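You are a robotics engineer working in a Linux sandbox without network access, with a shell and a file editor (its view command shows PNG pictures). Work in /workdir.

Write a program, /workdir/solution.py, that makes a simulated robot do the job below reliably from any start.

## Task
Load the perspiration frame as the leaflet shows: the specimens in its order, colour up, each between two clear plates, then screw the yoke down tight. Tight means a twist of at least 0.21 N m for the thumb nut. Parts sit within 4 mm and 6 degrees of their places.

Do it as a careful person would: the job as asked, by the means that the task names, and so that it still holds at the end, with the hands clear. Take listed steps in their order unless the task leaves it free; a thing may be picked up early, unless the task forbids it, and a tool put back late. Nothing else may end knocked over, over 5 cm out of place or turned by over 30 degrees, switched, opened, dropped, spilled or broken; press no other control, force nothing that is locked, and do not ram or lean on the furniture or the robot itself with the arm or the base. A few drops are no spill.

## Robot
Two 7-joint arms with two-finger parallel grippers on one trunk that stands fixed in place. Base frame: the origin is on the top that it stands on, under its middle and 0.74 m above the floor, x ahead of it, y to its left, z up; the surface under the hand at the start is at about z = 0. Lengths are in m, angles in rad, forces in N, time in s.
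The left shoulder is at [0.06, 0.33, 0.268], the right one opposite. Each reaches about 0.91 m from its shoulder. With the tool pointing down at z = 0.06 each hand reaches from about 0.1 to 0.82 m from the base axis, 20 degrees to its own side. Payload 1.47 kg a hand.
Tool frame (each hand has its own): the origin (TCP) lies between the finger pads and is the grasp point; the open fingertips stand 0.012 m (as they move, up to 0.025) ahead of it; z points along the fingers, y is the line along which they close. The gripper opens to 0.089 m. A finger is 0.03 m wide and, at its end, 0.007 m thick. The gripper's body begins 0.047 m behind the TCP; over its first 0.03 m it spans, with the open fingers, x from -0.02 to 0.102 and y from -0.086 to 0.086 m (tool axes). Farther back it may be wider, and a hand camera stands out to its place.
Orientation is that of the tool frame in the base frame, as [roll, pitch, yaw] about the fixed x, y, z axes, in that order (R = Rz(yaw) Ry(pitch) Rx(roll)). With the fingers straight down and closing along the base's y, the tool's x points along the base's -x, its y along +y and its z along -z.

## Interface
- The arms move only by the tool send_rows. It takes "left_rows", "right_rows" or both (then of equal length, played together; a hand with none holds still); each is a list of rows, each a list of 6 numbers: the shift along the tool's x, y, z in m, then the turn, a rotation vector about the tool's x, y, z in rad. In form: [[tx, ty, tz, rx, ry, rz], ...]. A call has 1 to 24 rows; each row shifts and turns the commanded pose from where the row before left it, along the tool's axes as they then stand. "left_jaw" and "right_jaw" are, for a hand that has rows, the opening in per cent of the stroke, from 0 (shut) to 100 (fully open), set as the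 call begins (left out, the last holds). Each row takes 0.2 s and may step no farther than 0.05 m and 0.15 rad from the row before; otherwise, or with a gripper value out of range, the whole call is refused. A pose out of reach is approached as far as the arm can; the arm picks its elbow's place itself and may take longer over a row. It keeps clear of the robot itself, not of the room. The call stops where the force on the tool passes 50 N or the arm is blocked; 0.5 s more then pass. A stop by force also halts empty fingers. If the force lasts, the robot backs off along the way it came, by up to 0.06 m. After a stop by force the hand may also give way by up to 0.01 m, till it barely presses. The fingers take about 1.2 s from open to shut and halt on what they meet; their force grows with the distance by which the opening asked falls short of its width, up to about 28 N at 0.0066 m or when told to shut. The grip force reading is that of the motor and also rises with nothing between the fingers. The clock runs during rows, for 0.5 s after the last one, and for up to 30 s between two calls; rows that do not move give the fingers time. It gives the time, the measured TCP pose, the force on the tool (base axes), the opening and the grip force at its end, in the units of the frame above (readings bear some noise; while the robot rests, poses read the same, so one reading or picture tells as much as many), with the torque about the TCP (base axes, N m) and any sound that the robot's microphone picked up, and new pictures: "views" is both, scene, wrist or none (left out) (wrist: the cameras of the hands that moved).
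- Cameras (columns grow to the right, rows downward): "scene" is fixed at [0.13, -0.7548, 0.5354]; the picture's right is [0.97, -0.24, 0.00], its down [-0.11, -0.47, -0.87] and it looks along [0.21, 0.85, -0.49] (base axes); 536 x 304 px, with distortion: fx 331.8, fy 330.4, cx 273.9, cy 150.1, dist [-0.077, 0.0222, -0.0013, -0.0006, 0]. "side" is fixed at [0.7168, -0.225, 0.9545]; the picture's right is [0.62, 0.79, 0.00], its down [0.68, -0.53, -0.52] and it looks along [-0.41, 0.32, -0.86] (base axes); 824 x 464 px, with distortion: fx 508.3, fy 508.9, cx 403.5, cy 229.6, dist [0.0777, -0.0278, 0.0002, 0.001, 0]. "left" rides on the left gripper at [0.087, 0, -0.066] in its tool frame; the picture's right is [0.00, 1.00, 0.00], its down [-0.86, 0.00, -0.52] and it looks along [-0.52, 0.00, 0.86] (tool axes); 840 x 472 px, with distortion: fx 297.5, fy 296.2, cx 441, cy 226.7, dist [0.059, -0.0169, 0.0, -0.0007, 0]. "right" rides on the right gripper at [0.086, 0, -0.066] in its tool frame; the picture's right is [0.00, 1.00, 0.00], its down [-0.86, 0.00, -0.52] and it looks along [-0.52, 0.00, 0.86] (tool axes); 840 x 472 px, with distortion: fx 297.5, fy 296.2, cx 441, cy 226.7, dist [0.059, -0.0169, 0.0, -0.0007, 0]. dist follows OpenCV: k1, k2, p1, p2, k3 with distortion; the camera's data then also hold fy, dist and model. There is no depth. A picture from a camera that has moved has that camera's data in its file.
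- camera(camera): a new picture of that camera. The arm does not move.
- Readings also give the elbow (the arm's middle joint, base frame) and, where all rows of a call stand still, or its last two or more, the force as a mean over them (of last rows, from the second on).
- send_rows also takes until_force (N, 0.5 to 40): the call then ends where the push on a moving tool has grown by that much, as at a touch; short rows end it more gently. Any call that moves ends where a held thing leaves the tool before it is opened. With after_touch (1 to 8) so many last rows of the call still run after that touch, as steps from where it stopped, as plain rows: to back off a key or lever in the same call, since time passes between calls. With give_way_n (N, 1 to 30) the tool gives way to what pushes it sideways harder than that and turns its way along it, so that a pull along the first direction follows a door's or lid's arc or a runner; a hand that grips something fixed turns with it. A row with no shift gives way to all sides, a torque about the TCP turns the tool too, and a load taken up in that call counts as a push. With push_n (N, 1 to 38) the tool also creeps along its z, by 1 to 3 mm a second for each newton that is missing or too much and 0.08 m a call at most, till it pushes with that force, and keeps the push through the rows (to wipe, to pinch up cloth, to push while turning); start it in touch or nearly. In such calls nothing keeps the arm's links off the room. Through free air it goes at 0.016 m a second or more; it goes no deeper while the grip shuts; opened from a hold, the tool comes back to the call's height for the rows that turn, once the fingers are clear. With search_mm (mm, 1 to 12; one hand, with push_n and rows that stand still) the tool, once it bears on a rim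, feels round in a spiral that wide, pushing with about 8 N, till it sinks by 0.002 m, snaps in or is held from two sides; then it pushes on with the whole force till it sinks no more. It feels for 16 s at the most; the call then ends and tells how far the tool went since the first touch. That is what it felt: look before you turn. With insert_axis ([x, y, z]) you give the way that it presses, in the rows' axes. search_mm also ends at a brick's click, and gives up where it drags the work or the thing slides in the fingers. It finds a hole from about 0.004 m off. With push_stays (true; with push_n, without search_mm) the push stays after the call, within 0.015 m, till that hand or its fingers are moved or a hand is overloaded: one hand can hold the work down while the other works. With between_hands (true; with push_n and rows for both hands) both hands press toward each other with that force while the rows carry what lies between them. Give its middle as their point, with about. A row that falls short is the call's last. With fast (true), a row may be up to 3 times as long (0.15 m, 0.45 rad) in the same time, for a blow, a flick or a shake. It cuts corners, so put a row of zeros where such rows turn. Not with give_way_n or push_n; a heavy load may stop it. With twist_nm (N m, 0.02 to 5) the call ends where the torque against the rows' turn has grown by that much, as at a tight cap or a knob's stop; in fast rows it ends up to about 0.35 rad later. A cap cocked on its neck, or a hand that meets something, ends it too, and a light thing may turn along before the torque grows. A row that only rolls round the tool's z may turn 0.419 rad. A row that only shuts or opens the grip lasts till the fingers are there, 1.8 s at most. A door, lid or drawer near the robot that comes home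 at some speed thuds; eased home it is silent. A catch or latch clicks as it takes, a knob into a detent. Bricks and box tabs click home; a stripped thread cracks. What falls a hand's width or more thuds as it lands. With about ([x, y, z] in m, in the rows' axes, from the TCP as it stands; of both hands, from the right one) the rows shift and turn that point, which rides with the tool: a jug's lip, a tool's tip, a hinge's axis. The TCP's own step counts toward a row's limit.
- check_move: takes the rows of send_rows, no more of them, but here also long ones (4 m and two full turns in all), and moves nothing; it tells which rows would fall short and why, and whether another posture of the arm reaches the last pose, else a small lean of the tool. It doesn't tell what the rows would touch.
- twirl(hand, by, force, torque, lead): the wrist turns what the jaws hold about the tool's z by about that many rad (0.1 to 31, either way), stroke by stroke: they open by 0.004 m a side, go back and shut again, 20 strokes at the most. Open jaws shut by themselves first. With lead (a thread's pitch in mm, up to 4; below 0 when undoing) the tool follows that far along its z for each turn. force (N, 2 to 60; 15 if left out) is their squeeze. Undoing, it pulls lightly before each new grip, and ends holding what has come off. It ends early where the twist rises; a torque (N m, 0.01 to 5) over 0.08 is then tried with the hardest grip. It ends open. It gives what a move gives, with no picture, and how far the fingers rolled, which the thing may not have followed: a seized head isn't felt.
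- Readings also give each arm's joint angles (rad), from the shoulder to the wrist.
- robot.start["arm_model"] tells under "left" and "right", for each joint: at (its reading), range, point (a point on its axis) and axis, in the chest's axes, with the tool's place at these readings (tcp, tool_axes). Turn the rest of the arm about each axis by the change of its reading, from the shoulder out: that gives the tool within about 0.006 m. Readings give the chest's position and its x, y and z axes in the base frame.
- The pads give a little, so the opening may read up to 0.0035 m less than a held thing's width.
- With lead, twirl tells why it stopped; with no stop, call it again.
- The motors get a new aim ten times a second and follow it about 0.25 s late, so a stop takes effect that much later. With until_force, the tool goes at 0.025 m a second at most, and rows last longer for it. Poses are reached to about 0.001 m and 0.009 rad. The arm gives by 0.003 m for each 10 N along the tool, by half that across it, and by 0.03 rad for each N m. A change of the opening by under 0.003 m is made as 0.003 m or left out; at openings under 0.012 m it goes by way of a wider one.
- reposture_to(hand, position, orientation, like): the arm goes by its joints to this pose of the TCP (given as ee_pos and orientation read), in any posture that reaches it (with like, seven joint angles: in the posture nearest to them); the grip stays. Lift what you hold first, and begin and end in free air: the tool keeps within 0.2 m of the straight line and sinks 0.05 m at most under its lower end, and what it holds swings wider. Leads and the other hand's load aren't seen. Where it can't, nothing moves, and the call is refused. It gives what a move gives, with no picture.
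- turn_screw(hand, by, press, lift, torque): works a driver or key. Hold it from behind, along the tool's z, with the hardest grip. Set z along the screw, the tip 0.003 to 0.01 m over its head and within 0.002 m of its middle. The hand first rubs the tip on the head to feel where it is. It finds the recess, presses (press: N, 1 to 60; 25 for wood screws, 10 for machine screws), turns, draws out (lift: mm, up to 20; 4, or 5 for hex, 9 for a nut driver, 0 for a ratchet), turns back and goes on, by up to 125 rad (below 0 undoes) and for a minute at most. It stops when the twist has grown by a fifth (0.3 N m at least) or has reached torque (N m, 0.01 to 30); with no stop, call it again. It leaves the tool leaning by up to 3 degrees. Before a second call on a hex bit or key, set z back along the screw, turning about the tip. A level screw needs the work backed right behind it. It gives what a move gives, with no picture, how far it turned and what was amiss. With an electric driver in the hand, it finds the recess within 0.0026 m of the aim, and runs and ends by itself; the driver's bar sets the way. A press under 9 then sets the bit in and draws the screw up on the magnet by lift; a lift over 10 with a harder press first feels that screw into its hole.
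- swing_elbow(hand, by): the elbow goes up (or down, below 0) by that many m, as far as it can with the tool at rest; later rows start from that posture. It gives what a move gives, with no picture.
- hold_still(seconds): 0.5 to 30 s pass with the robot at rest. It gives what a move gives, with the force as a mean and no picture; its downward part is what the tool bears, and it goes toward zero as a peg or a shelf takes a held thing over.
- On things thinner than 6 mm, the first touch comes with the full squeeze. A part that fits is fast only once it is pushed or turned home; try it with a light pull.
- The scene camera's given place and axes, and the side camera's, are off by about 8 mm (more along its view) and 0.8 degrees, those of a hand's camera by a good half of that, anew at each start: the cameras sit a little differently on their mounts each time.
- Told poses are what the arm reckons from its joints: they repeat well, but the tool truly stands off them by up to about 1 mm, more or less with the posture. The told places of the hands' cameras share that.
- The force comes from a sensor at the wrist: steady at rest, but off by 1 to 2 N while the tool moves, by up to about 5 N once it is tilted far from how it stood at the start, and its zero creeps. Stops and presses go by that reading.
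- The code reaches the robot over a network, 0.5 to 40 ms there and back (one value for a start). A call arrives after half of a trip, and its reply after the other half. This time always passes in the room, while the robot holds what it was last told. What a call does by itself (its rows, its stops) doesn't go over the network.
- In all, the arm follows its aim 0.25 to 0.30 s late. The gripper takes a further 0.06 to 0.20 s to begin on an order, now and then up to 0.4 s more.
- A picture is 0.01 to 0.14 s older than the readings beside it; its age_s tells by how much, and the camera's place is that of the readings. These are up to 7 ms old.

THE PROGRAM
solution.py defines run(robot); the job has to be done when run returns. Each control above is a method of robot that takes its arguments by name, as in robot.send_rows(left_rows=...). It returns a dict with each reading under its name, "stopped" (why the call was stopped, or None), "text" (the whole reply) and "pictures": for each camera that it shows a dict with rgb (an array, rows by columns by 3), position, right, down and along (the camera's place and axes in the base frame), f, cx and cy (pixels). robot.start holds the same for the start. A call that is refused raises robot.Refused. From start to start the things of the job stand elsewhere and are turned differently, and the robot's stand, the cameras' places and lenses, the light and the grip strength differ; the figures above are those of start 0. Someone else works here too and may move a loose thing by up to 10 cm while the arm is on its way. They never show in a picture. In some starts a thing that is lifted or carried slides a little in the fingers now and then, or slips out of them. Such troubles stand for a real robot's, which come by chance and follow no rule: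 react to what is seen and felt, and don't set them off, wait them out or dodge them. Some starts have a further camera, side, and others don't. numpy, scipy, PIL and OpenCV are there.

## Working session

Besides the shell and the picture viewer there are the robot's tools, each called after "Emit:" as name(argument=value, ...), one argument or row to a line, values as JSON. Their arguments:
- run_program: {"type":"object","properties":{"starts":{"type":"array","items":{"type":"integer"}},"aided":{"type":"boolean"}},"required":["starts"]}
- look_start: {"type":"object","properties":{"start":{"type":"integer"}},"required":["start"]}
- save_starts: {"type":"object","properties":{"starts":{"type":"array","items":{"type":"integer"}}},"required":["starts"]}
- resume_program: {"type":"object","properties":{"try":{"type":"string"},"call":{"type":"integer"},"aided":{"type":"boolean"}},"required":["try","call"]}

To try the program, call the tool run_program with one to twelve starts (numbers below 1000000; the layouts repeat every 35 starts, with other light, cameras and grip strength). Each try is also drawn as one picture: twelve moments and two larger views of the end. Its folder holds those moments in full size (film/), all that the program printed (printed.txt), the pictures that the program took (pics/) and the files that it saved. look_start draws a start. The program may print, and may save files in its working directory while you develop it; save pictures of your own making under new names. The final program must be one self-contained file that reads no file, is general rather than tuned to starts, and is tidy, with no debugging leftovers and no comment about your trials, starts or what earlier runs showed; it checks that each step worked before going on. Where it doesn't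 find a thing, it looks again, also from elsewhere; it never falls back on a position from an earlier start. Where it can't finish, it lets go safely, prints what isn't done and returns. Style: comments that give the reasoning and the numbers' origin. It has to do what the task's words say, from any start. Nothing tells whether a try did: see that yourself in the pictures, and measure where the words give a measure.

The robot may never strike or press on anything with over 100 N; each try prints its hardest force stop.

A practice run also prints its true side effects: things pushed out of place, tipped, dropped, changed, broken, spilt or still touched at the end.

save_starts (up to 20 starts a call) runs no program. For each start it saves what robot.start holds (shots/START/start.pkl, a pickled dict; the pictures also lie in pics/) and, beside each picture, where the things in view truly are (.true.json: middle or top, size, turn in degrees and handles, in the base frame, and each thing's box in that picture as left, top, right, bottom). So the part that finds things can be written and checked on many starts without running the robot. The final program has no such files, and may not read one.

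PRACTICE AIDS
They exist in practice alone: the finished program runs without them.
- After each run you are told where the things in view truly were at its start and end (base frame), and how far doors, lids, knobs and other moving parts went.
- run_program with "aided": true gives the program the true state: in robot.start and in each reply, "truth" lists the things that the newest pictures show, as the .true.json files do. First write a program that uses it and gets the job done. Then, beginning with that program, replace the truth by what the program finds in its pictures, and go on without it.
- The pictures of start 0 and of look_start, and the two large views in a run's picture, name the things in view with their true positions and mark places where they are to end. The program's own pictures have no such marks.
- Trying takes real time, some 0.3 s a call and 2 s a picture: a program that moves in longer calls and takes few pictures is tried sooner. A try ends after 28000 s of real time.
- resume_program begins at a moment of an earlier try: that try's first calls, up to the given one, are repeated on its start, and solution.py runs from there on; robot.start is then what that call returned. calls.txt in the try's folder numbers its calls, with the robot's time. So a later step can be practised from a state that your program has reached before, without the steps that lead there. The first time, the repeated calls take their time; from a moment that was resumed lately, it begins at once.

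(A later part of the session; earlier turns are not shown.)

```bash
cd /workdir && cat dev/p3_job.py
```

```text
# ----------------------------------------------------------------------------------------------
# The job
# ----------------------------------------------------------------------------------------------
NEAR, FAR = 0.22, 0.70       # the ring round a shoulder that an upright hand reaches with ease
SURE = 0.55                  # this share of an outline on edges is a fit; chance gives a third
SPARE_GAP = 0.014            # leaves a finger 7 mm to the part and more to its neighbours
SQUEEZE = 0.008              # over the 6.6 mm that give the full grip
SNUG, TIGHT = 0.05, 0.32     # N m: a nut that just bears, and half as much again as is asked
STROKE_TURNS = [flat_pose(0, 0, 0, -turn) for turn in (1.3, 2.6)]     # one stroke of the wrist


def nut_turns(x):
    """Headings for the hand at a stud, first those that put the camera over the frame."""
    return [turn + np.pi * (x < 0) for turn in (0, 0.5, -0.5, 1.0, -1.0, 1.5, -1.5)]


def pinch(part, turn):
    """The tool's pose for a pinch across a part's middle. The fingertips come just under a thin
    part on its rails, and stay clear of the top and of what a part will be set on."""
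    tips = {PLATE: -0.0005, PRESSURE_PLATE: 0.0, YOKE: 0.001, NUT: 0.005}.get(part.kind, -0.001)
    tips = max(tips, 0.0005 - part.place[2])
    return part.pose @ flat_pose(0, 0, tips + fingertip(part.kind.width), turn) @ FINGERS_DOWN


def corners(length, width, low, high):
    return np.array(list(itertools.product((length / 2, -length / 2), (width / 2, -width / 2),
                                           (low, high))))


class Job:
    def __init__(self, robot):
        self.robot, self.pilot = robot, Pilot(robot)
        self.wanted = dict(KIT)     # how many of each kind are still lying about
        self.parts = []             # those of them whose place is known
        self.frame = None           # the frame's pose
        self.laid = []              # the kinds in it, from the bottom up
        self.homes = {}             # for each place in the stack, the pose its part came from

    def level(self, count):
        """The height of the stack's first so many parts."""
        return FRAME.thickness + sum(BOSS_TOP if kind is PRESSURE_PLATE else kind.thickness
                                     for kind in self.laid[:count])

    @property
    def stack(self):
        return self.level(len(self.laid))

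    # ---- looking

    def look(self, arm):
        return View(arm, self.robot.camera(camera=arm.side)["pictures"][arm.side])

    def look_around(self, x, y):
        """Four pictures all round from each hand. Until the wall is known the elbows stay
        upright, and only the last joint turns."""
        arms = sorted(self.pilot.arms, key=lambda arm: arm.outward * arm.pose[1, 3])
        views = []
        for arm in arms:
            self.pilot.run(arm, [at_height(arm.pose, 0.38)], gap=STROKE)
            joints = arm.postures(hand_pose(x, arm.outward * y, 0.38, np.pi))[0]
            for angle in np.copysign(1, arm.joints[6]) * np.array([2.4, 0.8, -0.8, -2.4]):
                joints[6] = angle
                arm.swing_to(joints)
                views.append(self.look(arm))
        return views

    def look_at(self, point, z=0.3):
        """A view from above a place, or from as near to that as an arm gets with ease."""
        for arm in sorted(self.pilot.arms, key=lambda arm: abs(arm.polar(point)[0] - 0.45)):
            radius, bearing = arm.polar(point)
            place = arm.around(np.clip(radius, 0.27, 0.6), bearing)
            turns = (0.7, -0.7, 1.4, -1.4) if radius > 0.6 else (np.pi, 2.3, -2.3, 1.5, -1.5)
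            options = [[hand_pose(*place, height, bearing + turn)]
                       for height in (z, 0.38) for turn in turns]
            try:
                self.go(arm, options)
                return self.look(arm)
            except NoWay:
                continue
        return None

    def note(self, view, middle, reach):
        """Bring the list of parts up to date with a view, and return those that it shows."""
        hide_leaflet(view, self.pilot.leaflet)
        seen = find_parts(view, [kind for kind in KIT if self.wanted[kind]], middle, reach)
        for part in seen:       # a look from far aside counts for less
            part.score -= np.hypot(*(part.place - view.camera[:3, 3])[:2])
        frames = [part for part in seen if part.kind is FRAME]
        if frames and (self.frame is None or frames[0].score > 0.5
                       and np.linalg.norm(frames[0].place - self.frame[:3, 3]) > 0.02):
            self.frame = frames[0].pose
        seen = [part for part in seen if part.kind is not FRAME and not (
            self.frame is not None and Part(FRAME, self.frame).covers(part.place))]
        for part in self.parts:
            part.score -= 0.01  # and so does an older one
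        self.parts = distinct(seen + self.parts)
        return seen

    def known(self, kind):
        parts = [part for part in self.parts if part.kind is kind]
        return [part for part in parts if part.fallen] or parts[:self.wanted[kind]]

    def hunt(self, found, near=None):
        """Look over the top from one place after another, until found() is true."""
        places = [np.array([x, y, 0]) for x in (0.3, 0.55, 0.75) for y in (0, 0.3, -0.3, 0.6, -0.6)]
        places = [p for p in places if apply(inverse(self.pilot.leaflet), p)[0] < 0.1]
        if near is not None:
            places = [near] + sorted(places, key=lambda p: np.linalg.norm(p - near))
        for place in places:
            if found():
                break
            view = self.look_at(place)
            if view:
                self.note(view, place, 0.4)
        return found()

    def survey(self):
        """Find the leaflet, the frame and the parts. Returns the specimens' order."""
        views = []
        for x, y in ((0.40, 0.27), (0.48, 0.20), (0.34, 0.30)):
            views += self.look_around(x, y)
            for arm in self.pilot.arms:
                grey = top_colour([view for view in views if view.arm is arm])
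                arm.cast = arm.cast + grey - grey.mean()
            leaflet = find_leaflet(views)
            if leaflet is not None:
                break
        else:
            raise Trouble("the leaflet is not to be seen")
        self.pilot.set_room(leaflet)
        for view in views:
            self.note(view, view.camera[:3, 3] - 0.12 * view.tool[:3, 0], 0.48)
        log('survey', leaflet[:2, 3], [(k.name, len(self.known(k))) for k in KIT if k is not FRAME and len(self.known(k)) < KIT[k]], self.frame is not None)  #DBG
        if not self.hunt(lambda: self.frame is not None):
            raise Trouble("the frame is not to be seen")
        return self.read_leaflet()

    def read_leaflet(self):
        """Face the page from the front, leaning so that it lies clear of the fingers."""
        leaflet, views = self.pilot.leaflet, []
        for before, aside, z, lean in ((0.06, -0.05, 0.36, 0.45), (0.0, -0.08, 0.34, 0.3),
                                       (0.06, 0.05, 0.38, 0.6), (0.12, 0.0, 0.36, 0.3)):
            options = [[leaflet @ hand_pose(-before, aside, z, turn, lean)]
                       for turn in (0, 0.3, -0.3)]
            for arm in sorted(self.pilot.arms,
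                              key=lambda arm: abs(arm.polar(options[0][0][:3, 3])[0] - 0.5)):
                try:
                    self.go(arm, options)
                except NoWay:
                    continue
                views.append(self.look(arm))
                order = read_order(views, leaflet)
                if order:
                    return order
                break
        raise Trouble("the leaflet's order can't be read")

    def calibrate(self, arm):
        """Find where the camera truly sits on the tool, from views of the frame with the hand
        turned far apart. The camera stands over the frame, so that no side of it shows."""
        for _ in range(3):
            views, poses = [], []
            bearing = arm.polar(self.frame[:3, 3])[1]
            sweep = np.copysign(1, wrap(heading(arm.pose) - bearing))
            for turn, z, lean, back in ((1.3, 0.27, -0.3, 0), (2.5, 0.21, -0.38, 0),
                                        (3.8, 0.23, -0.1, 0.07), (5.0, 0.25, -0.2, 0.03)):
                options = []
                for change in (0, 0.4, -0.4, 0.8, -0.8):
                    tool = hand_pose(0, 0, 0, bearing + sweep * turn + change, lean)
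                    eye = np.r_[self.frame[:2, 3] + back * tool[:2, 0], z]
                    options.append([shifted(tool, *(eye - (tool @ arm.mount)[:3, 3]))])
                try:
                    self.go(arm, options)
                except NoWay:
                    continue
                view = self.look(arm)
                for frame in find_parts(view, [FRAME], self.frame[:3, 3], 0.22)[:1]:
                    pose, support = measure(view, FRAME, frame.pose, (.005, .005, .006, 0, 0, .05),
                                            (0, 0, 0, .015, .015, 0))
                    log('  calib', support, six(pose))  #DBG
                    if support > SURE:
                        views.append(view)
                        poses.append(pose)
                        self.frame = flat_pose(*pose[:2, 3], 0, heading(pose))
            if len(views) >= 3:
                mount, frame, misfit = fit_mount(arm, views, poses)
                log('calibrated', arm.side, misfit, six(inverse(arm.mount) @ mount), six(frame))  #DBG
                if misfit < 1.2:
                    arm.mount, arm.calibrated, self.frame = mount, True, frame
                    return
            self.find_frame()
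        raise Trouble(f"the {arm.side} camera can't be calibrated")

    def find_frame(self):
        last, self.frame = self.frame, None
        if not self.hunt(lambda: self.frame is not None, last[:3, 3]):
            self.frame = last
            raise Trouble("the frame is not to be seen")

    # ---- moving

    def go(self, arm, options, gap=None):
        self.pilot.park(self.pilot.other(arm))
        return self.pilot.go(arm, options, gap)

    def strain(self, arm, point):
        """How awkward a place is for an arm; 0 in its easy ring."""
        radius = arm.polar(point)[0]
        crossing = self.pilot.other(arm).polar(point)[0] < 0.25
        return ((radius < NEAR) + 10 * max(0, NEAR - radius) + 100 * max(0, radius - FAR)
                + 1.5 * crossing)

    def elbow_room(self, tool, gap):
        """How far the hand keeps from the frame's studs and pins."""
        balls = hand_balls(inverse(self.frame) @ tool, gap)
        posts = [(x, 0, STUD_TOP) for x in (STUD_X, -STUD_X)]
        posts += itertools.product((PIN_X, -PIN_X), (PIN_Y, -PIN_Y), [PIN_TOP])
        return min(rod_clearance(balls, (x, y, 0), (x, y, z), 0.004) for x, y, z in posts)

    # ---- picking up

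    def approach(self, kind, x):
        """Bring the handiest arm over the handiest part of a kind, if possible in a posture
        that serves at the frame as well. Returns the arm, the part and the pinch's turn."""
        def effort(choice):
            arm, part = choice
            return (self.strain(arm, part.place) + self.strain(arm, self.frame[:3, 3])
                    + 0.3 * abs(arm.polar(part.place)[0] - 0.45) + 0.3 * (not arm.calibrated)
                    + 0.2 * (arm.polar(arm.pose[:3, 3])[1] * arm.outward > 0.85))

        gap = kind.width + SPARE_GAP
        for arm, part in sorted(itertools.product(self.pilot.arms, self.known(kind)), key=effort):
            turns = np.arange(8) * np.pi / 4 if kind is NUT else (0, np.pi)
            room = [min(0.01, self.elbow_room(pinch(part, turn), gap)) for turn in turns]
            turns = [turn for turn, left in zip(turns, room) if left > max(room) - 0.003]
            picks = [[at_height(pinch(part, turn), TRAVEL_Z), pinch(part, turn)] for turn in turns]
            if not self.pilot.in_reach(arm, picks, gap):
                continue
            if not arm.calibrated:
                self.calibrate(arm)
            seat = self.frame @ make_pose((x, 0, self.stack))
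            ends = [pinch(Part(kind, seat), turn) for turn in (0, np.pi)]
            whole = [pick + [pick[0], at_height(end, TRAVEL_Z), end]
                     for pick in picks for end in ends]
            for options in (whole, picks):
                try:
                    index = self.go(arm, options, gap)
                    return arm, part, turns[index * len(picks) // len(options)]
                except NoWay:
                    continue
        raise Trouble(f"no {kind.name} is in reach")

    def size_up(self, arm, part, reach):
        """Measure a part that lies under the hand. Returns whether it is still there."""
        view = self.look(arm)
        if part.fallen:
            reach = 0.004
        turn, tilt = 0 if part.kind is NUT else 10 * reach, 0.06 if part.fallen else 0.02
        pose, support = measure(view, part.kind, part.pose, (reach, reach, 0.7 * reach, 0, 0, turn),
                                (0, 0, 0, tilt, tilt, 0))
        log('  size', part.kind.name, round(support, 2), six(inverse(part.pose) @ pose), truth=(part.kind, pose))  #DBG
        if part.fallen and part.kind is PLATE and self.on_stack(part.pose):
            return True         # its edges can't be told from those of the plates under it
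        if support > SURE and looks_like(view, part.kind, pose):
            level = part.kind.rest if pose[2, 3] > part.kind.rest / 2 else 0.0
            part.pose = pose if part.fallen else flat_pose(*pose[:2, 3], level, heading(pose))
            return True
        self.parts.remove(part)
        self.note(view, part.place, 0.22)
        return False

    def on_stack(self, pose):
        x, y, z = apply(inverse(self.frame), pose[:3, 3])
        return np.hypot(x, y) < 0.015 and abs(z - self.stack) < 0.003 and pose[2, 2] > 0.998

    def pick(self, arm, part, turn):
        """Pinch a part from just above and lift it. Returns its pose in the tool's axes, or
        None. The fingertips reach down as they close, so where they may have to graze what a
        fallen part lies on, that is felt for first."""
        kind, tool, up = part.kind, pinch(part, turn), part.pose[:3, 2]
        raised = lambda pose, height: shifted(pose, *height * up)
        closing = fingertip(kind.width) - fingertip(arm.gap)
        self.pilot.run(arm, [raised(tool, 0.024)])
        touched = arm.feel_down(tool, 0.004, up)
        if part.fallen and not touched:
            arm.feel_down(raised(tool, -closing), 0.001, up)
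            arm.move([raised(arm.target, closing)])
        log('  low', six(inverse(tool) @ arm.pose))  #DBG
        if not touched or (arm.pose - tool)[:3, 3] @ up < 0.0015:
            arm.set_gap(kind.width - SQUEEZE)
            grip = inverse(arm.pose) @ part.pose
            if arm.holds(kind):
                arm.load = kind
                self.lift(arm)
< truncated lines 297-331 >
..., grip
            if part.fallen:
                self.find_fallen(kind, part.place)
            else:
                self.note(self.look(arm), part.place, 0.22)
        raise Trouble(f"a {kind.name} can't be found and picked up")

    def let_go(self, arm, kind):
        arm.load = None
        arm.set_gap(kind.width + SPARE_GAP)
        self.lift(arm)

    # ---- setting down

    def held(self, view, kind, grip):
        """A part's pose in the fingers, or None. Edges behind it can pass for its own, so it
        is taken to have slid only if that fits clearly better."""
        turn = 0 if kind is NUT else 0.01
        pose, support = measure(view, kind, view.tool @ grip, (.003, 0, 0, 0, 0, 0),
                                (0, .001, .0007, .005, .005, turn))
        slid, better = measure(view, kind, view.tool @ grip, (.012, 0, .004, 0, 20 * turn, 0),
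                               (0, .002, 0, .01, .02, 2 * turn))
        log('  aim', round(support, 2), six(inverse(view.tool @ grip) @ pose), round(better, 2), six(inverse(view.tool @ grip) @ slid), truth=(kind, slid if better > support + 0.15 else pose))  #DBG
        if better > support + 0.15:
            pose, support = slid, better
        view.hide(apply(pose, corners(kind.length + 0.004, kind.width + 0.004, 0,
                                      kind.thickness + 0.002)))
        return inverse(view.tool) @ pose if support > 0.8 * SURE else None

    def check_frame(self, view):
        """Measure the frame anew. Returns whether it is still about where it was."""
        top = min(self.stack, PIN_TOP - 0.005)
        view.hide(apply(self.frame, corners(PLATE.length + 0.002, PLATE.width + 0.002, top, top)))
        if YOKE in self.laid:
            view.hide(apply(self.frame, corners(YOKE.length, YOKE.width + 0.002,
                                                self.stack - YOKE.thickness, self.stack)))
        frame, support = measure(view, FRAME, self.frame, (.006, .006, 0, 0, 0, .04))
        log('  frame', round(support, 2), six(inverse(self.frame) @ frame)[[0, 1, 5]], truth=(FRAME, frame))  #DBG
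        if support > SURE:
            self.frame = frame
        return support > SURE

    def over_frame(self, arm, kind, grip, x):
        """Carry a part over its place. It and the frame are measured in one picture there, so
        that what is left of the camera's error cancels. Returns the part's pose in the tool's
        axes, and its seat."""
        for _ in range(4):
            if kind is NUT:     # with the camera over the frame, and room to turn the wrist
                seats = [flat_pose(x, 0, STUD_TOP, turn) for turn in nut_turns(x)]
                plans = [(seat, stroke) for stroke in (STROKE_TURNS, []) for seat in seats]
            else:
                plans = [(flat_pose(x, 0, self.stack, turn), []) for turn in (0, np.pi)]
            hover = STUD_TOP + (0.02 if kind is NUT else 0.012)
            options = [[self.frame @ pose @ inverse(grip)
                        for pose in [at_height(seat, hover), seat] + [seat @ t for t in stroke]]
                       for seat, stroke in plans]
            seat = plans[self.go(arm, options)][0]
            if not arm.holds(kind):
                raise Dropped(f"the {kind.name} is no longer in the fingers")
            view = self.look(arm)
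            held = self.held(view, kind, grip)
            grip = grip if held is None else held
            if self.check_frame(view):
                return grip, self.frame @ seat
            self.find_frame()
        raise Trouble("the frame can't be measured")

    def ease_down(self, arm, grip, seat, rims):
        """Lower a held part onto its seat; returns whether it got there. Past the rims (the
        tops of studs and pins) it goes in steps of 1.2 mm, which build up 4 N at the most, and
        the force is read at rest, where it is good to 0.3 N. The posts' tapered tips push the
        part the way it has to go."""
        line, z, floor = seat, STUD_TOP + 0.003, seat[2, 3]
        self.pilot.run(arm, [at_height(line, z) @ inverse(grip)], step=0.01)
        rest = arm.force, arm.torque
        for _ in range(70):
            ahead = [z - rim - 0.002 for rim in (*rims, floor + 0.001) if z > rim - 0.005]
            step = np.clip(min(ahead, default=0), 0.0012, 0.006)
            push, twist = (seat[:3, :3].T @ (now - then)
                           for now, then in zip((arm.force, arm.torque), rest))
            aside = np.array([push[0], push[1], twist[2] / STUD_X])
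            size, borne = np.linalg.norm(aside), push[2] > 1.5
            if size > 1 or borne: log('    z %.1f' % (1000 * z), push, twist, six(inverse(seat) @ line)[[0, 1, 5]])  #DBG
            if borne and z < floor + 0.0025 and size < push[2]:
                return True
            if size > max(1.0, 0.5 * push[2]):
                shift = 0.0005 * aside / size
                line = line @ flat_pose(*shift[:2], 0, shift[2] / STUD_X)
                z -= 0 if borne or size > 2.5 else 0.0012
            elif borne:         # square on top of a post; the torque tells on which side
                away = (np.sign(twist[1]), 0) if z > PIN_TOP + 0.005 else (0, -np.sign(twist[0]))
                line, z = line @ make_pose((*0.0008 * np.array(away), 0)), z + 0.0024
            else:
                z -= step
            if z < floor - 0.004 or np.linalg.norm((line - seat)[:2, 3]) > 0.0035:
                break
            arm.move([at_height(line, z) @ inverse(grip)], until_force=8)
        log('  NOTE not seated', z - floor, six(inverse(seat) @ line))  #DBG
        return False

    def seat(self, arm, kind, grip):
        """Set a held part on the stack, and let go."""
        rims = [] if kind in SPECIMENS else [STUD_TOP] if kind is YOKE else [STUD_TOP, PIN_TOP]
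        for _ in range(4):
            grip, seat = self.over_frame(arm, kind, grip, 0)
            if self.ease_down(arm, grip, seat, rims):
                log('  lowered', six(inverse(seat) @ arm.pose @ grip))  #DBG
                self.let_go(arm, kind)
                return
            self.lift(arm)
        raise Trouble(f"the {kind.name} doesn't go into the frame")

    def put_back(self, arm, kind, grip):
        """Set a held part down where it first lay."""
        home = self.homes[len(self.laid)]
        tools = [home @ flat_pose(0, 0, 0, turn) @ inverse(grip) for turn in (0, np.pi)]
        tool = tools[self.go(arm, [[at_height(tool, TRAVEL_Z), tool] for tool in tools])]
        self.pilot.run(arm, [shifted(tool, z=0.02)])
        arm.feel_down(shifted(tool, z=-0.003), 0.002)
        self.let_go(arm, kind)
        self.parts.insert(0, Part(kind, home, 1.0))

    # ---- checking and mending

    def unlay(self, pose=None):
        """Count the top part of the stack as one that has to be picked up again."""
        kind = self.laid.pop()
        self.wanted[kind] += 1
        pose = self.frame @ make_pose((0, 0, self.stack)) if pose is None else pose
        self.parts.insert(0, Part(kind, pose, 2.0, fallen=True))

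    def inspect(self, arm):
        """See that the top specimen lies in its place, under a plate or not. If it doesn't,
        clear the way to it. The posts hold all other parts to within 1 mm."""
        count = max((n for n, kind in enumerate(self.laid) if kind in SPECIMENS), default=None)
        if count is None or PRESSURE_PLATE in self.laid:
            return
        view = self.look(arm)
        place = self.frame @ make_pose((0, 0, self.level(count)))
        pose, support = measure(view, self.laid[count], place, (.012, .011, 0, 0, 0, .2),
                                (0, 0, .001, 0, 0, 0))
        if self.check_frame(view):
            place = self.frame @ make_pose((0, 0, self.level(count)))
        off = np.linalg.norm((pose - place)[:2, 3]), abs(wrap(heading(pose) - heading(place)))
        log('  inspect', round(support, 2), six(inverse(place) @ pose), truth=(self.laid[count], pose))  #DBG
        if support > SURE and (off[0] > 0.003 or off[1] > np.radians(4)):
            log('  RECOVER specimen is off')  #DBG
            if len(self.laid) > count + 1:
                self.unlay()
                arm, grip = self.fetch(PLATE, 0)
                self.put_back(arm, PLATE, grip)
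            self.unlay(pose)

    def find_fallen(self, kind, place):
        """Find a part that has slipped out of the fingers over a place."""
        views = [self.look_at(place, z) for z in (0.26, 0.2)]
        log('  RECOVER', [t for t in SPY.truth or [] if t['name'] == NM.get(kind.name, 'webbing specimen') and np.hypot(*(t['centre'][:2] - place[:2])) < 0.15]); dump(self)  #DBG
        seat = self.frame @ make_pose((0, 0, self.stack))
        if np.linalg.norm((place - seat[:3, 3])[:2]) < 0.05:
            pose, support = measure(views[-1], kind, seat, (.012, .011, 0, 0, 0, .2), (0, 0, .001, 0, 0, 0))
            log('  in frame', round(support, 2), six(inverse(seat) @ pose), truth=(kind, pose))  #DBG
            if kind is PLATE or support > SURE:
                self.parts.insert(0, Part(kind, seat if kind is PLATE else pose, 2.0, fallen=True))
                return
        self.note(views[0], place, 0.22)

    def lay(self, kind, x=0.0):
        """Fetch a part and put it in its place: on the stack, or a nut on the stud at x."""
        log('LAY', kind.name)  #DBG
        arm, grip = self.fetch(kind, x)
        if kind is NUT:
            self.start_nut(arm, grip, x)
            self.wanted[kind] -= 1
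            return arm
        self.seat(arm, kind, grip)
        log('  laid', truth=(kind, self.frame @ make_pose((0, 0, self.stack))), view=self.look(arm))  #DBG
        self.laid.append(kind)
        self.wanted[kind] -= 1
        self.inspect(arm)
        dump(self)  #DBG
        return arm

    def persist(self, step):
        """Do a step; whenever a part slips out of the fingers, find it and begin again."""
        for _ in range(5):
            try:
                return step()
            except Dropped as loss:
                print(loss)
                arm = next(arm for arm in self.pilot.arms if arm.load)
                kind, place = arm.load, arm.pose[:3, 3]
                log('  DROPPED', kind.name, six(arm.pose)); dump(self)  #DBG
                self.let_go(arm, kind)
                self.find_fallen(kind, place)
        raise Trouble("the parts keep slipping out of the fingers")

    # ---- the nuts

    def start_nut(self, arm, grip, x):
        """Set a held nut on its stud. Its bore has a chamfer, which centres it from 1.5 mm off
        if the hand presses and gives way; from farther off it has to be felt for."""
        for _ in range(4):
            grip, seat = self.over_frame(arm, NUT, grip, x)
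            tool = seat @ inverse(grip)
            self.pilot.run(arm, [shifted(tool, z=0.005)])
            if arm.feel_down(shifted(tool, z=-LEAD_IN - 0.003), 0.0012):
                for way in ({"give_way_n": 1.5, "push_n": 8}, {"search_mm": 3, "push_n": 6}):
                    arm.send([STILL] * 10, **way)
                    off = arm.pose[:3, 3] - tool[:3, 3]
                    log('  nut', list(way)[0], off * 1000, truth=(NUT, arm.pose @ grip))  #DBG
                    if abs(off[2] + LEAD_IN) < 0.6 * LEAD_IN and np.hypot(*off[:2]) < 0.005:
                        arm.load = None
                        arm.twirl(2.0, SNUG)
                        return
            self.pilot.run(arm, [shifted(arm.pose, z=0.02)])
        raise Trouble("the nut doesn't go onto its stud")

    def grip_nut(self, arm, x):
        """Bring the open fingers round the nut on a stud. Returns its height over the yoke."""
        gap = NUT.width + SPARE_GAP
        for _ in range(3):
            nuts = [flat_pose(x, 0, self.stack + 0.004, turn) for turn in nut_turns(x)]
            plans = [(nut, stroke) for stroke in (STROKE_TURNS, []) for nut in nuts]
            tool = lambda pose, turn=0: pinch(Part(NUT, self.frame @ pose), turn)
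            options = [[shifted(tool(nut), z=0.025), tool(nut)] + [tool(nut @ t) for t in stroke]
                       for nut, stroke in plans]
            nut = plans[self.go(arm, options, gap)][0]
            view = self.look(arm)
            pose, support = measure(view, NUT, self.frame @ nut, (.002, .002, .008, 0, 0, 0))
            if not self.check_frame(view):
                self.find_frame()
                continue
            # The size of the nut tells its height less well than the line of sight does,
            # which is known to meet the stud's axis.
            eye, top = view.camera[:3, 3], apply(pose, (0, 0, NUT.thickness))
            sight = (top - eye) / np.linalg.norm((top - eye)[:2])
            miss = apply(self.frame, (x, 0, 0))[:2] - top[:2]
            top = top + sight * (miss @ sight[:2])
            height = top[2] - NUT.thickness
            log('  on stud', round(support, 2), 'h %.1f' % (1000 * (height - self.stack)), miss * 1000, truth=(NUT, shifted(make_pose(top), z=-NUT.thickness)))  #DBG
            if support > SURE:
                seated = make_pose((*top[:2], height), (self.frame @ nut)[:3, :3])
                self.pilot.run(arm, [shifted(pinch(Part(NUT, seated), 0), z=0.015)])
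                if not arm.feel_down(pinch(Part(NUT, seated), 0), 0.004):
                    return height - self.stack
        raise Trouble("a nut isn't found on its stud")

    def screw(self, arm, x, torque):
        """Turn the nut on a stud until it bears on the yoke with a twist."""
        for _ in range(10):
            height = self.grip_nut(arm, x)
            turn = 2 * np.pi * height / PITCH       # what is left of the way down
            bears = arm.twirl(np.clip(turn + 4, 3, 15), torque)
            log('  twirl', torque, bears, arm.readings['fingers rolled'], arm.readings['strokes'], arm.joints)  #DBG
            self.pilot.run(arm, [shifted(arm.pose, z=0.025)], gap=NUT.width + SPARE_GAP)
            if bears and turn - arm.readings["fingers rolled"] < 6:
                return
        raise Trouble("a nut doesn't come to bear on the yoke")

    def work(self):
        self.plan = [kind for specimen in self.survey() for kind in (PLATE, specimen)]
        self.plan += [PLATE, PRESSURE_PLATE, YOKE]
        self.load()
        self.nuts()

    def load(self):
        for _ in range(2 * len(self.plan)):
            if self.laid == self.plan:
                return
            self.persist(lambda: self.lay(self.plan[len(self.laid)]))
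        raise Trouble("the stack doesn't stay as it is laid")

    def nuts(self):
        for x in (STUD_X, -STUD_X):
            arm = self.persist(lambda: self.lay(NUT, x))
            self.screw(arm, x, SNUG)
            dump(self)  #DBG
        for x, torque in ((-STUD_X, TIGHT / 2), (STUD_X, TIGHT), (-STUD_X, TIGHT), (STUD_X, TIGHT)):
            self.screw(arm, x, torque)
        log('  end', view=self.look(arm)); dump(self)  #DBG
        self.pilot.park(arm)
```

```bash
cd /workdir && sed -n 290,335p dev/p3_job.py; cat dev/p2a_view.py dev/hook.py dev/main_dev.py dev/build.sh tools/sumr.py dev/resume.py
```

```text
        log('  low', six(inverse(tool) @ arm.pose))  #DBG
        if not touched or (arm.pose - tool)[:3, 3] @ up < 0.0015:
            arm.set_gap(kind.width - SQUEEZE)
            grip = inverse(arm.pose) @ part.pose
            if arm.holds(kind):
                arm.load = kind
                self.lift(arm)
                if arm.holds(kind):
                    return make_pose(grip[:3, 3] * (1, 0, 1), FINGERS_DOWN[:3, :3])
        log('  pick failed', arm.gap)  #DBG
        self.let_go(arm, kind)
        return None

    def lift(self, arm):
        """Straight up; slowly where a part may rub on the frame's posts."""
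        if np.linalg.norm((arm.pose - self.frame)[:2, 3]) < FRAME.length and arm.load:
            arm.move([at_height(arm.target, TRAVEL_Z)], step=0.005, until_force=12)
        self.pilot.run(arm, [shifted(arm.target, z=0.02 * (arm.pose[2, 3] < TRAVEL_Z - 0.02)),
                             at_height(arm.target, max(TRAVEL_Z, arm.pose[2, 3]))])

    def fetch(self, kind, x):
        """Pick up a part. Returns the arm that holds it and its pose in the tool's axes."""
        last = None
        for _ in range(8):
            if not self.hunt(lambda: self.known(kind), last):
                break
            arm, part, turn = self.approach(kind, x)
            last = part.place
            # It may be moved at any time, so it is measured from above and again from close by.
            if not self.size_up(arm, part, 0.018):
                continue
            self.pilot.run(arm, [at_height(pinch(part, turn), TRAVEL_Z),
                                 shifted(pinch(part, turn), z=0.03)])
            if not self.size_up(arm, part, 0.005):
                self.lift(arm)
                continue
            self.parts.remove(part)
            if not part.fallen:
                self.homes[len(self.laid)] = part.pose
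            grip = self.pick(arm, part, turn)
            if grip is not None:
                return arm, grip
            if part.fallen:
                self.find_fallen(kind, part.place)
            else:
                self.note(self.look(arm), part.place, 0.22)


# ----------------------------------------------------------------------------------------------
# Pictures
# ----------------------------------------------------------------------------------------------
class View:
    """A picture of a hand camera. Colours are kept as logarithms, so that a contrast reads
    the same in bright and in dim light."""

    def __init__(self, arm, picture):
        self.arm, self.tool = arm, arm.pose
        self.focus = np.array([picture["f"], picture["fy"]])
        self.middle = np.array([picture["cx"], picture["cy"]])
        self.lens = picture["dist"]
        self.log = np.log(cv2.GaussianBlur(picture["rgb"].astype(np.float32), (0, 0), 0.7) + 12)
        self.free = np.ones(self.log.shape[:2], np.float32)      # 0 where something hides the top
        self.free[440:] = 0                                      # the palm
        spare = 0.001 if arm.calibrated else 0.006               # the mount is some 4 mm off
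        inner, tip = arm.gap / 2 - spare, fingertip(arm.gap) + spare
        for side in (1, -1):
            for front, back in (((0.008, 0.0), (0.016, 0.045)), ((0.02, 0.043), (0.04, 0.064))):
                self.hide(apply(self.tool, [(x, side * (inner + y), tip - behind)
                                            for thick, behind in (front, back)
                                            for x in (-0.016, 0.016)
                                            for y in (0, thick + 2 * spare)]))

    @property
    def camera(self):
        return self.tool @ self.arm.mount

    def project(self, points, camera=None):
        """The pixels of points; far outside the picture for those that the lens can't see."""
        seen = apply(inverse(self.camera if camera is None else camera), points)
        x, y = np.moveaxis(seen[..., :2] / np.maximum(seen[..., 2:], 1e-3), -1, 0)
        k1, k2, p1, p2, k3 = self.lens
        r2 = np.minimum(x * x + y * y, 3.0)
        swell = 1 + r2 * (k1 + r2 * (k2 + r2 * k3))
        bent = np.stack([x * swell + 2 * p1 * x * y + p2 * (r2 + 2 * x * x),
                         y * swell + 2 * p2 * x * y + p1 * (r2 + 2 * y * y)], -1)
        return np.clip(bent * self.focus + self.middle, -5000, 5000)

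    def hide(self, corners):
        hull = cv2.convexHull(np.rint(self.project(corners)).astype(np.int32))
        cv2.fillConvexPoly(self.free, hull, 0)

    def read(self, pixels):
        """The colours at a grid of pixels, with the tint taken off, and which of them count."""
        pixels = pixels.astype(np.float32)
        colours = cv2.remap(self.log, pixels, None, cv2.INTER_LINEAR,
                            borderMode=cv2.BORDER_REPLICATE)
        return colours - self.arm.cast, cv2.remap(self.free, pixels, None, cv2.INTER_LINEAR) > 0.99

    def patch(self, pose, xs, ys, z=0.0):
        """What is seen on a grid in the plane of a pose."""
        x, y = np.meshgrid(xs, ys)
        return self.read(self.project(apply(pose, np.stack([x, y, np.full_like(x, z)], -1))))


def hue(colours):
    """A colour without its brightness, as a complex number: the angle is the hue (red at 0,
    green at 120 degrees, blue at 240) and the size tells how strong it is."""
    return colours @ np.exp(2j * np.pi / 3 * np.arange(3)).astype(np.complex64)

# ---- development logging
import pickle, time, builtins
def say(*a):
    with open('log.txt','a') as f: builtins.print(*a,file=f)
class Spy:
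    def __init__(s, robot):
        s.r=robot; s.start=robot.start; s.Refused=robot.Refused; s.log=[]; s.tag=''; s.n=0; s.count={}; s.truth=robot.start.get('truth'); s.state={}
        s.note(robot.start)
        global SPY; SPY=s
    def note(s,rep):
        if rep.get('truth'): s.truth=rep['truth']
        s.state.update({k:v for k,v in rep.items() if k not in('pictures','arm_model','text','truth')})
        for cam,p in rep.get('pictures',{}).items():
            k=s.count[cam]=s.count.get(cam,-1)+1
            s.log.append(dict({a:b for a,b in p.items() if a!='rgb'},cam=cam,k=k,n=s.n,tag=s.tag,state=dict(s.state),truth=rep.get('truth')))
    def __getattr__(s,name):
        def f(**k):
            s.n+=1
            if name=='camera':
                import sys; f=sys._getframe(2); s.tag=f.f_code.co_name
            rep=getattr(s.r,name)(**k); s.note(rep)
            if rep['stopped'] and 'as much as was asked' not in rep['stopped']: say('  [%d] %s stopped: %s'%(s.n,name,rep['stopped'].split(';')[0]))
            elif rep['stopped'] and VERBOSE: h='left' if 'left_rows' in k else 'right'; say('  [%d] touch z=%.1f'%(s.n,1000*rep[h+'_ee_pos'][2]),rep[h+'_ft_force'],rep[h+'_torque'],rep['stopped'][:22])
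            if name=='reposture_to' and np.abs(np.subtract(k['like'],rep[k['hand']+'_joint angles'])).max()>0.05: say('  [%d] reposture'%s.n,k['hand'],np.round(k['like'],2),rep[k['hand']+'_joint angles'])
            if name=='check_move' and 'short' in rep['text']: say('  [%d] check:'%s.n,rep['text'].split('(row')[-1][:75])
            for l in rep['text'].split('\n'):
                if any(w in l.split(':')[0] for w in('sound','hear','micro')): say('  [%d]'%s.n,l)
            return rep
        return f
    def save(s): pickle.dump(s.log,open('log.pkl','wb'))

np.set_printoptions(precision=2,suppress=True,linewidth=200)
SPY=None; VERBOSE=False
NM={'frame':'frame base','clear plate':'acrylic plate','pressure plate':'pressure plate','yoke':'yoke bar','thumb nut':'thumb nut'}
def six(p): return np.r_[p[:3,3]*1000,np.degrees(rotation_vector(p[:3,:3]))].round(1)
def log(*a,truth=None,view=None):
    x=[]
    if truth and SPY and SPY.truth:
        k,p=truth; c=[t for t in SPY.truth if t['name']==NM.get(k.name,'webbing specimen')]
        if c:
            t=min(c,key=lambda t:np.linalg.norm(np.array(t['centre'])-p[:3,3])); d=apply(inverse(p),t['centre'])*1000
            x=['| true',d[:2].round(1),'foot %.1f'%(t['foot_top_z'][0]*1000-p[2,3]*1000),'yaw %.1f'%np.degrees(wrap(2*(np.radians(t['yaw'])-heading(p)))/2),'tilt',t['tilt']]
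    say('[%d]'%(SPY.n if SPY else 0),*a,*x)

STATES={}
def dump(job):
    names=lambda k:k.name
    st={k:v for k,v in SPY.start.items() if k not in('truth','text')}
    st['pictures']={c:{k:v for k,v in p.items() if k!='rgb'} for c,p in st['pictures'].items()}
    STATES[SPY.n]=dict(start=st,wanted={k.name:v for k,v in job.wanted.items()},parts=[(p.kind.name,p.pose,p.score,p.fallen) for p in job.parts],laid=[k.name for k in job.laid],plan=[k.name for k in getattr(job,'plan',[])],homes=job.homes,loads=[a.load and a.load.name for a in job.pilot.arms],
        attrs={k:v for k,v in vars(job).items() if isinstance(v,(float,int,np.ndarray))},leaflet=job.pilot.leaflet,readings=dict(SPY.state),
        arms=[(a.mount,a.calibrated,a.cast) for a in job.pilot.arms])
    pickle.dump(STATES,open('states.pkl','wb'))
def restore(robot,S):
    K={k.name:k for k in KIT}; now=dict(robot.start); spy=Spy(robot); spy.start=S['start']; job=Job(spy)
    job.pilot.arms[0].readings.update(S['readings']); job.pilot.arms[0].readings.update(now)
    spy.state.update(S['readings'])
    job.wanted={K[k]:v for k,v in S['wanted'].items()}; job.parts=[Part(K[k],*r) for k,*r in S['parts']]
    job.laid=[K[k] for k in S['laid']]; job.plan=[K[k] for k in S['plan']]; job.homes=S['homes']
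    for a,l in zip(job.pilot.arms,S['loads']): a.load=K.get(l); a.target=a.pose
    vars(job).update(S['attrs']); job.pilot.set_room(S['leaflet'])
    for a,(m,c,t) in zip(job.pilot.arms,S['arms']): a.mount,a.calibrated,a.cast=m,c,t
    return spy,job

def run(robot):
    robot=Spy(robot); job=Job(robot); t=time.time()
    try: job.work(); print('DONE')
    except Trouble as e: print('TROUBLE',e); dump(job)
    finally:
        robot.save(); print('real',round(time.time()-t))
cd /workdir/dev; cat p1_core.py p2a_view.py p2b_find.py p2c_fit.py p3_job.py hook.py ${1:-main_dev.py} > ../solution.py; python3 -m pyflakes ../solution.py 2>/dev/null; python3 -m py_compile ../solution.py
import sys,glob,re
for pat in sys.argv[1:]:
  for d in sorted(glob.glob('/workdir/runs/'+pat+'_start*')):
    L=(open(d+'/log.txt').read()+open(d+'/printed.txt').read()).split('\n'); print('==',d.split('/')[-1],sum('LAY' in l for l in L),'lays',L[-2][:120])
    last=''
    for l in L:
        if 'LAY' in l: last=l
        hit=re.search(r'DROP|TROUBLE|Error|failed|stopped: (?!the twist)|sound|survey.*\(|search|RECOVER|NOTE',l)
        m=re.search(r'\]\s+(size|aim|frame|on stud) (?:[a-z ]*?)(\d\.\d+)',l)
        if m and float(m[2])<0.6: hit=True
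        m=re.search(r'aim \S+ \[(.*?)\]',l)
        if m and max(abs(float(x)) for x in m[1].split())>2.5: hit=True
        m=re.search(r'laid \| true \[(.*?)\] foot (\S+) yaw (\S+)',l)
        if m and (max(abs(float(x)) for x in m[1].split())>2 or abs(float(m[2]))>1.6 or abs(float(m[3]))>2): hit=True
        m=re.search(r'lowered \[(.*?)\]',l)
        if m and abs(float(m[1].split()[2]))>3: hit=True
        if hit:
            if last: print('   ',last); last=''
            print('   ',l[:170])
# usage: resume.py run_dir call main_file  -> builds solution.py with the state embedded
import sys,pickle,base64,zlib,subprocess
d,n,main=sys.argv[1],int(sys.argv[2]),sys.argv[3]
S=pickle.load(open(d+'/states.pkl','rb')); print(list(S)); S=S[n]
open('/workdir/dev/_resume.py','w').write("\nimport base64,zlib\nSAVED=pickle.loads(zlib.decompress(base64.b64decode(%r)))\n"%base64.b64encode(zlib.compress(pickle.dumps(S)))+open('/workdir/dev/'+main).read())
subprocess.run(['sh','/workdir/dev/build.sh','_resume.py'])
```

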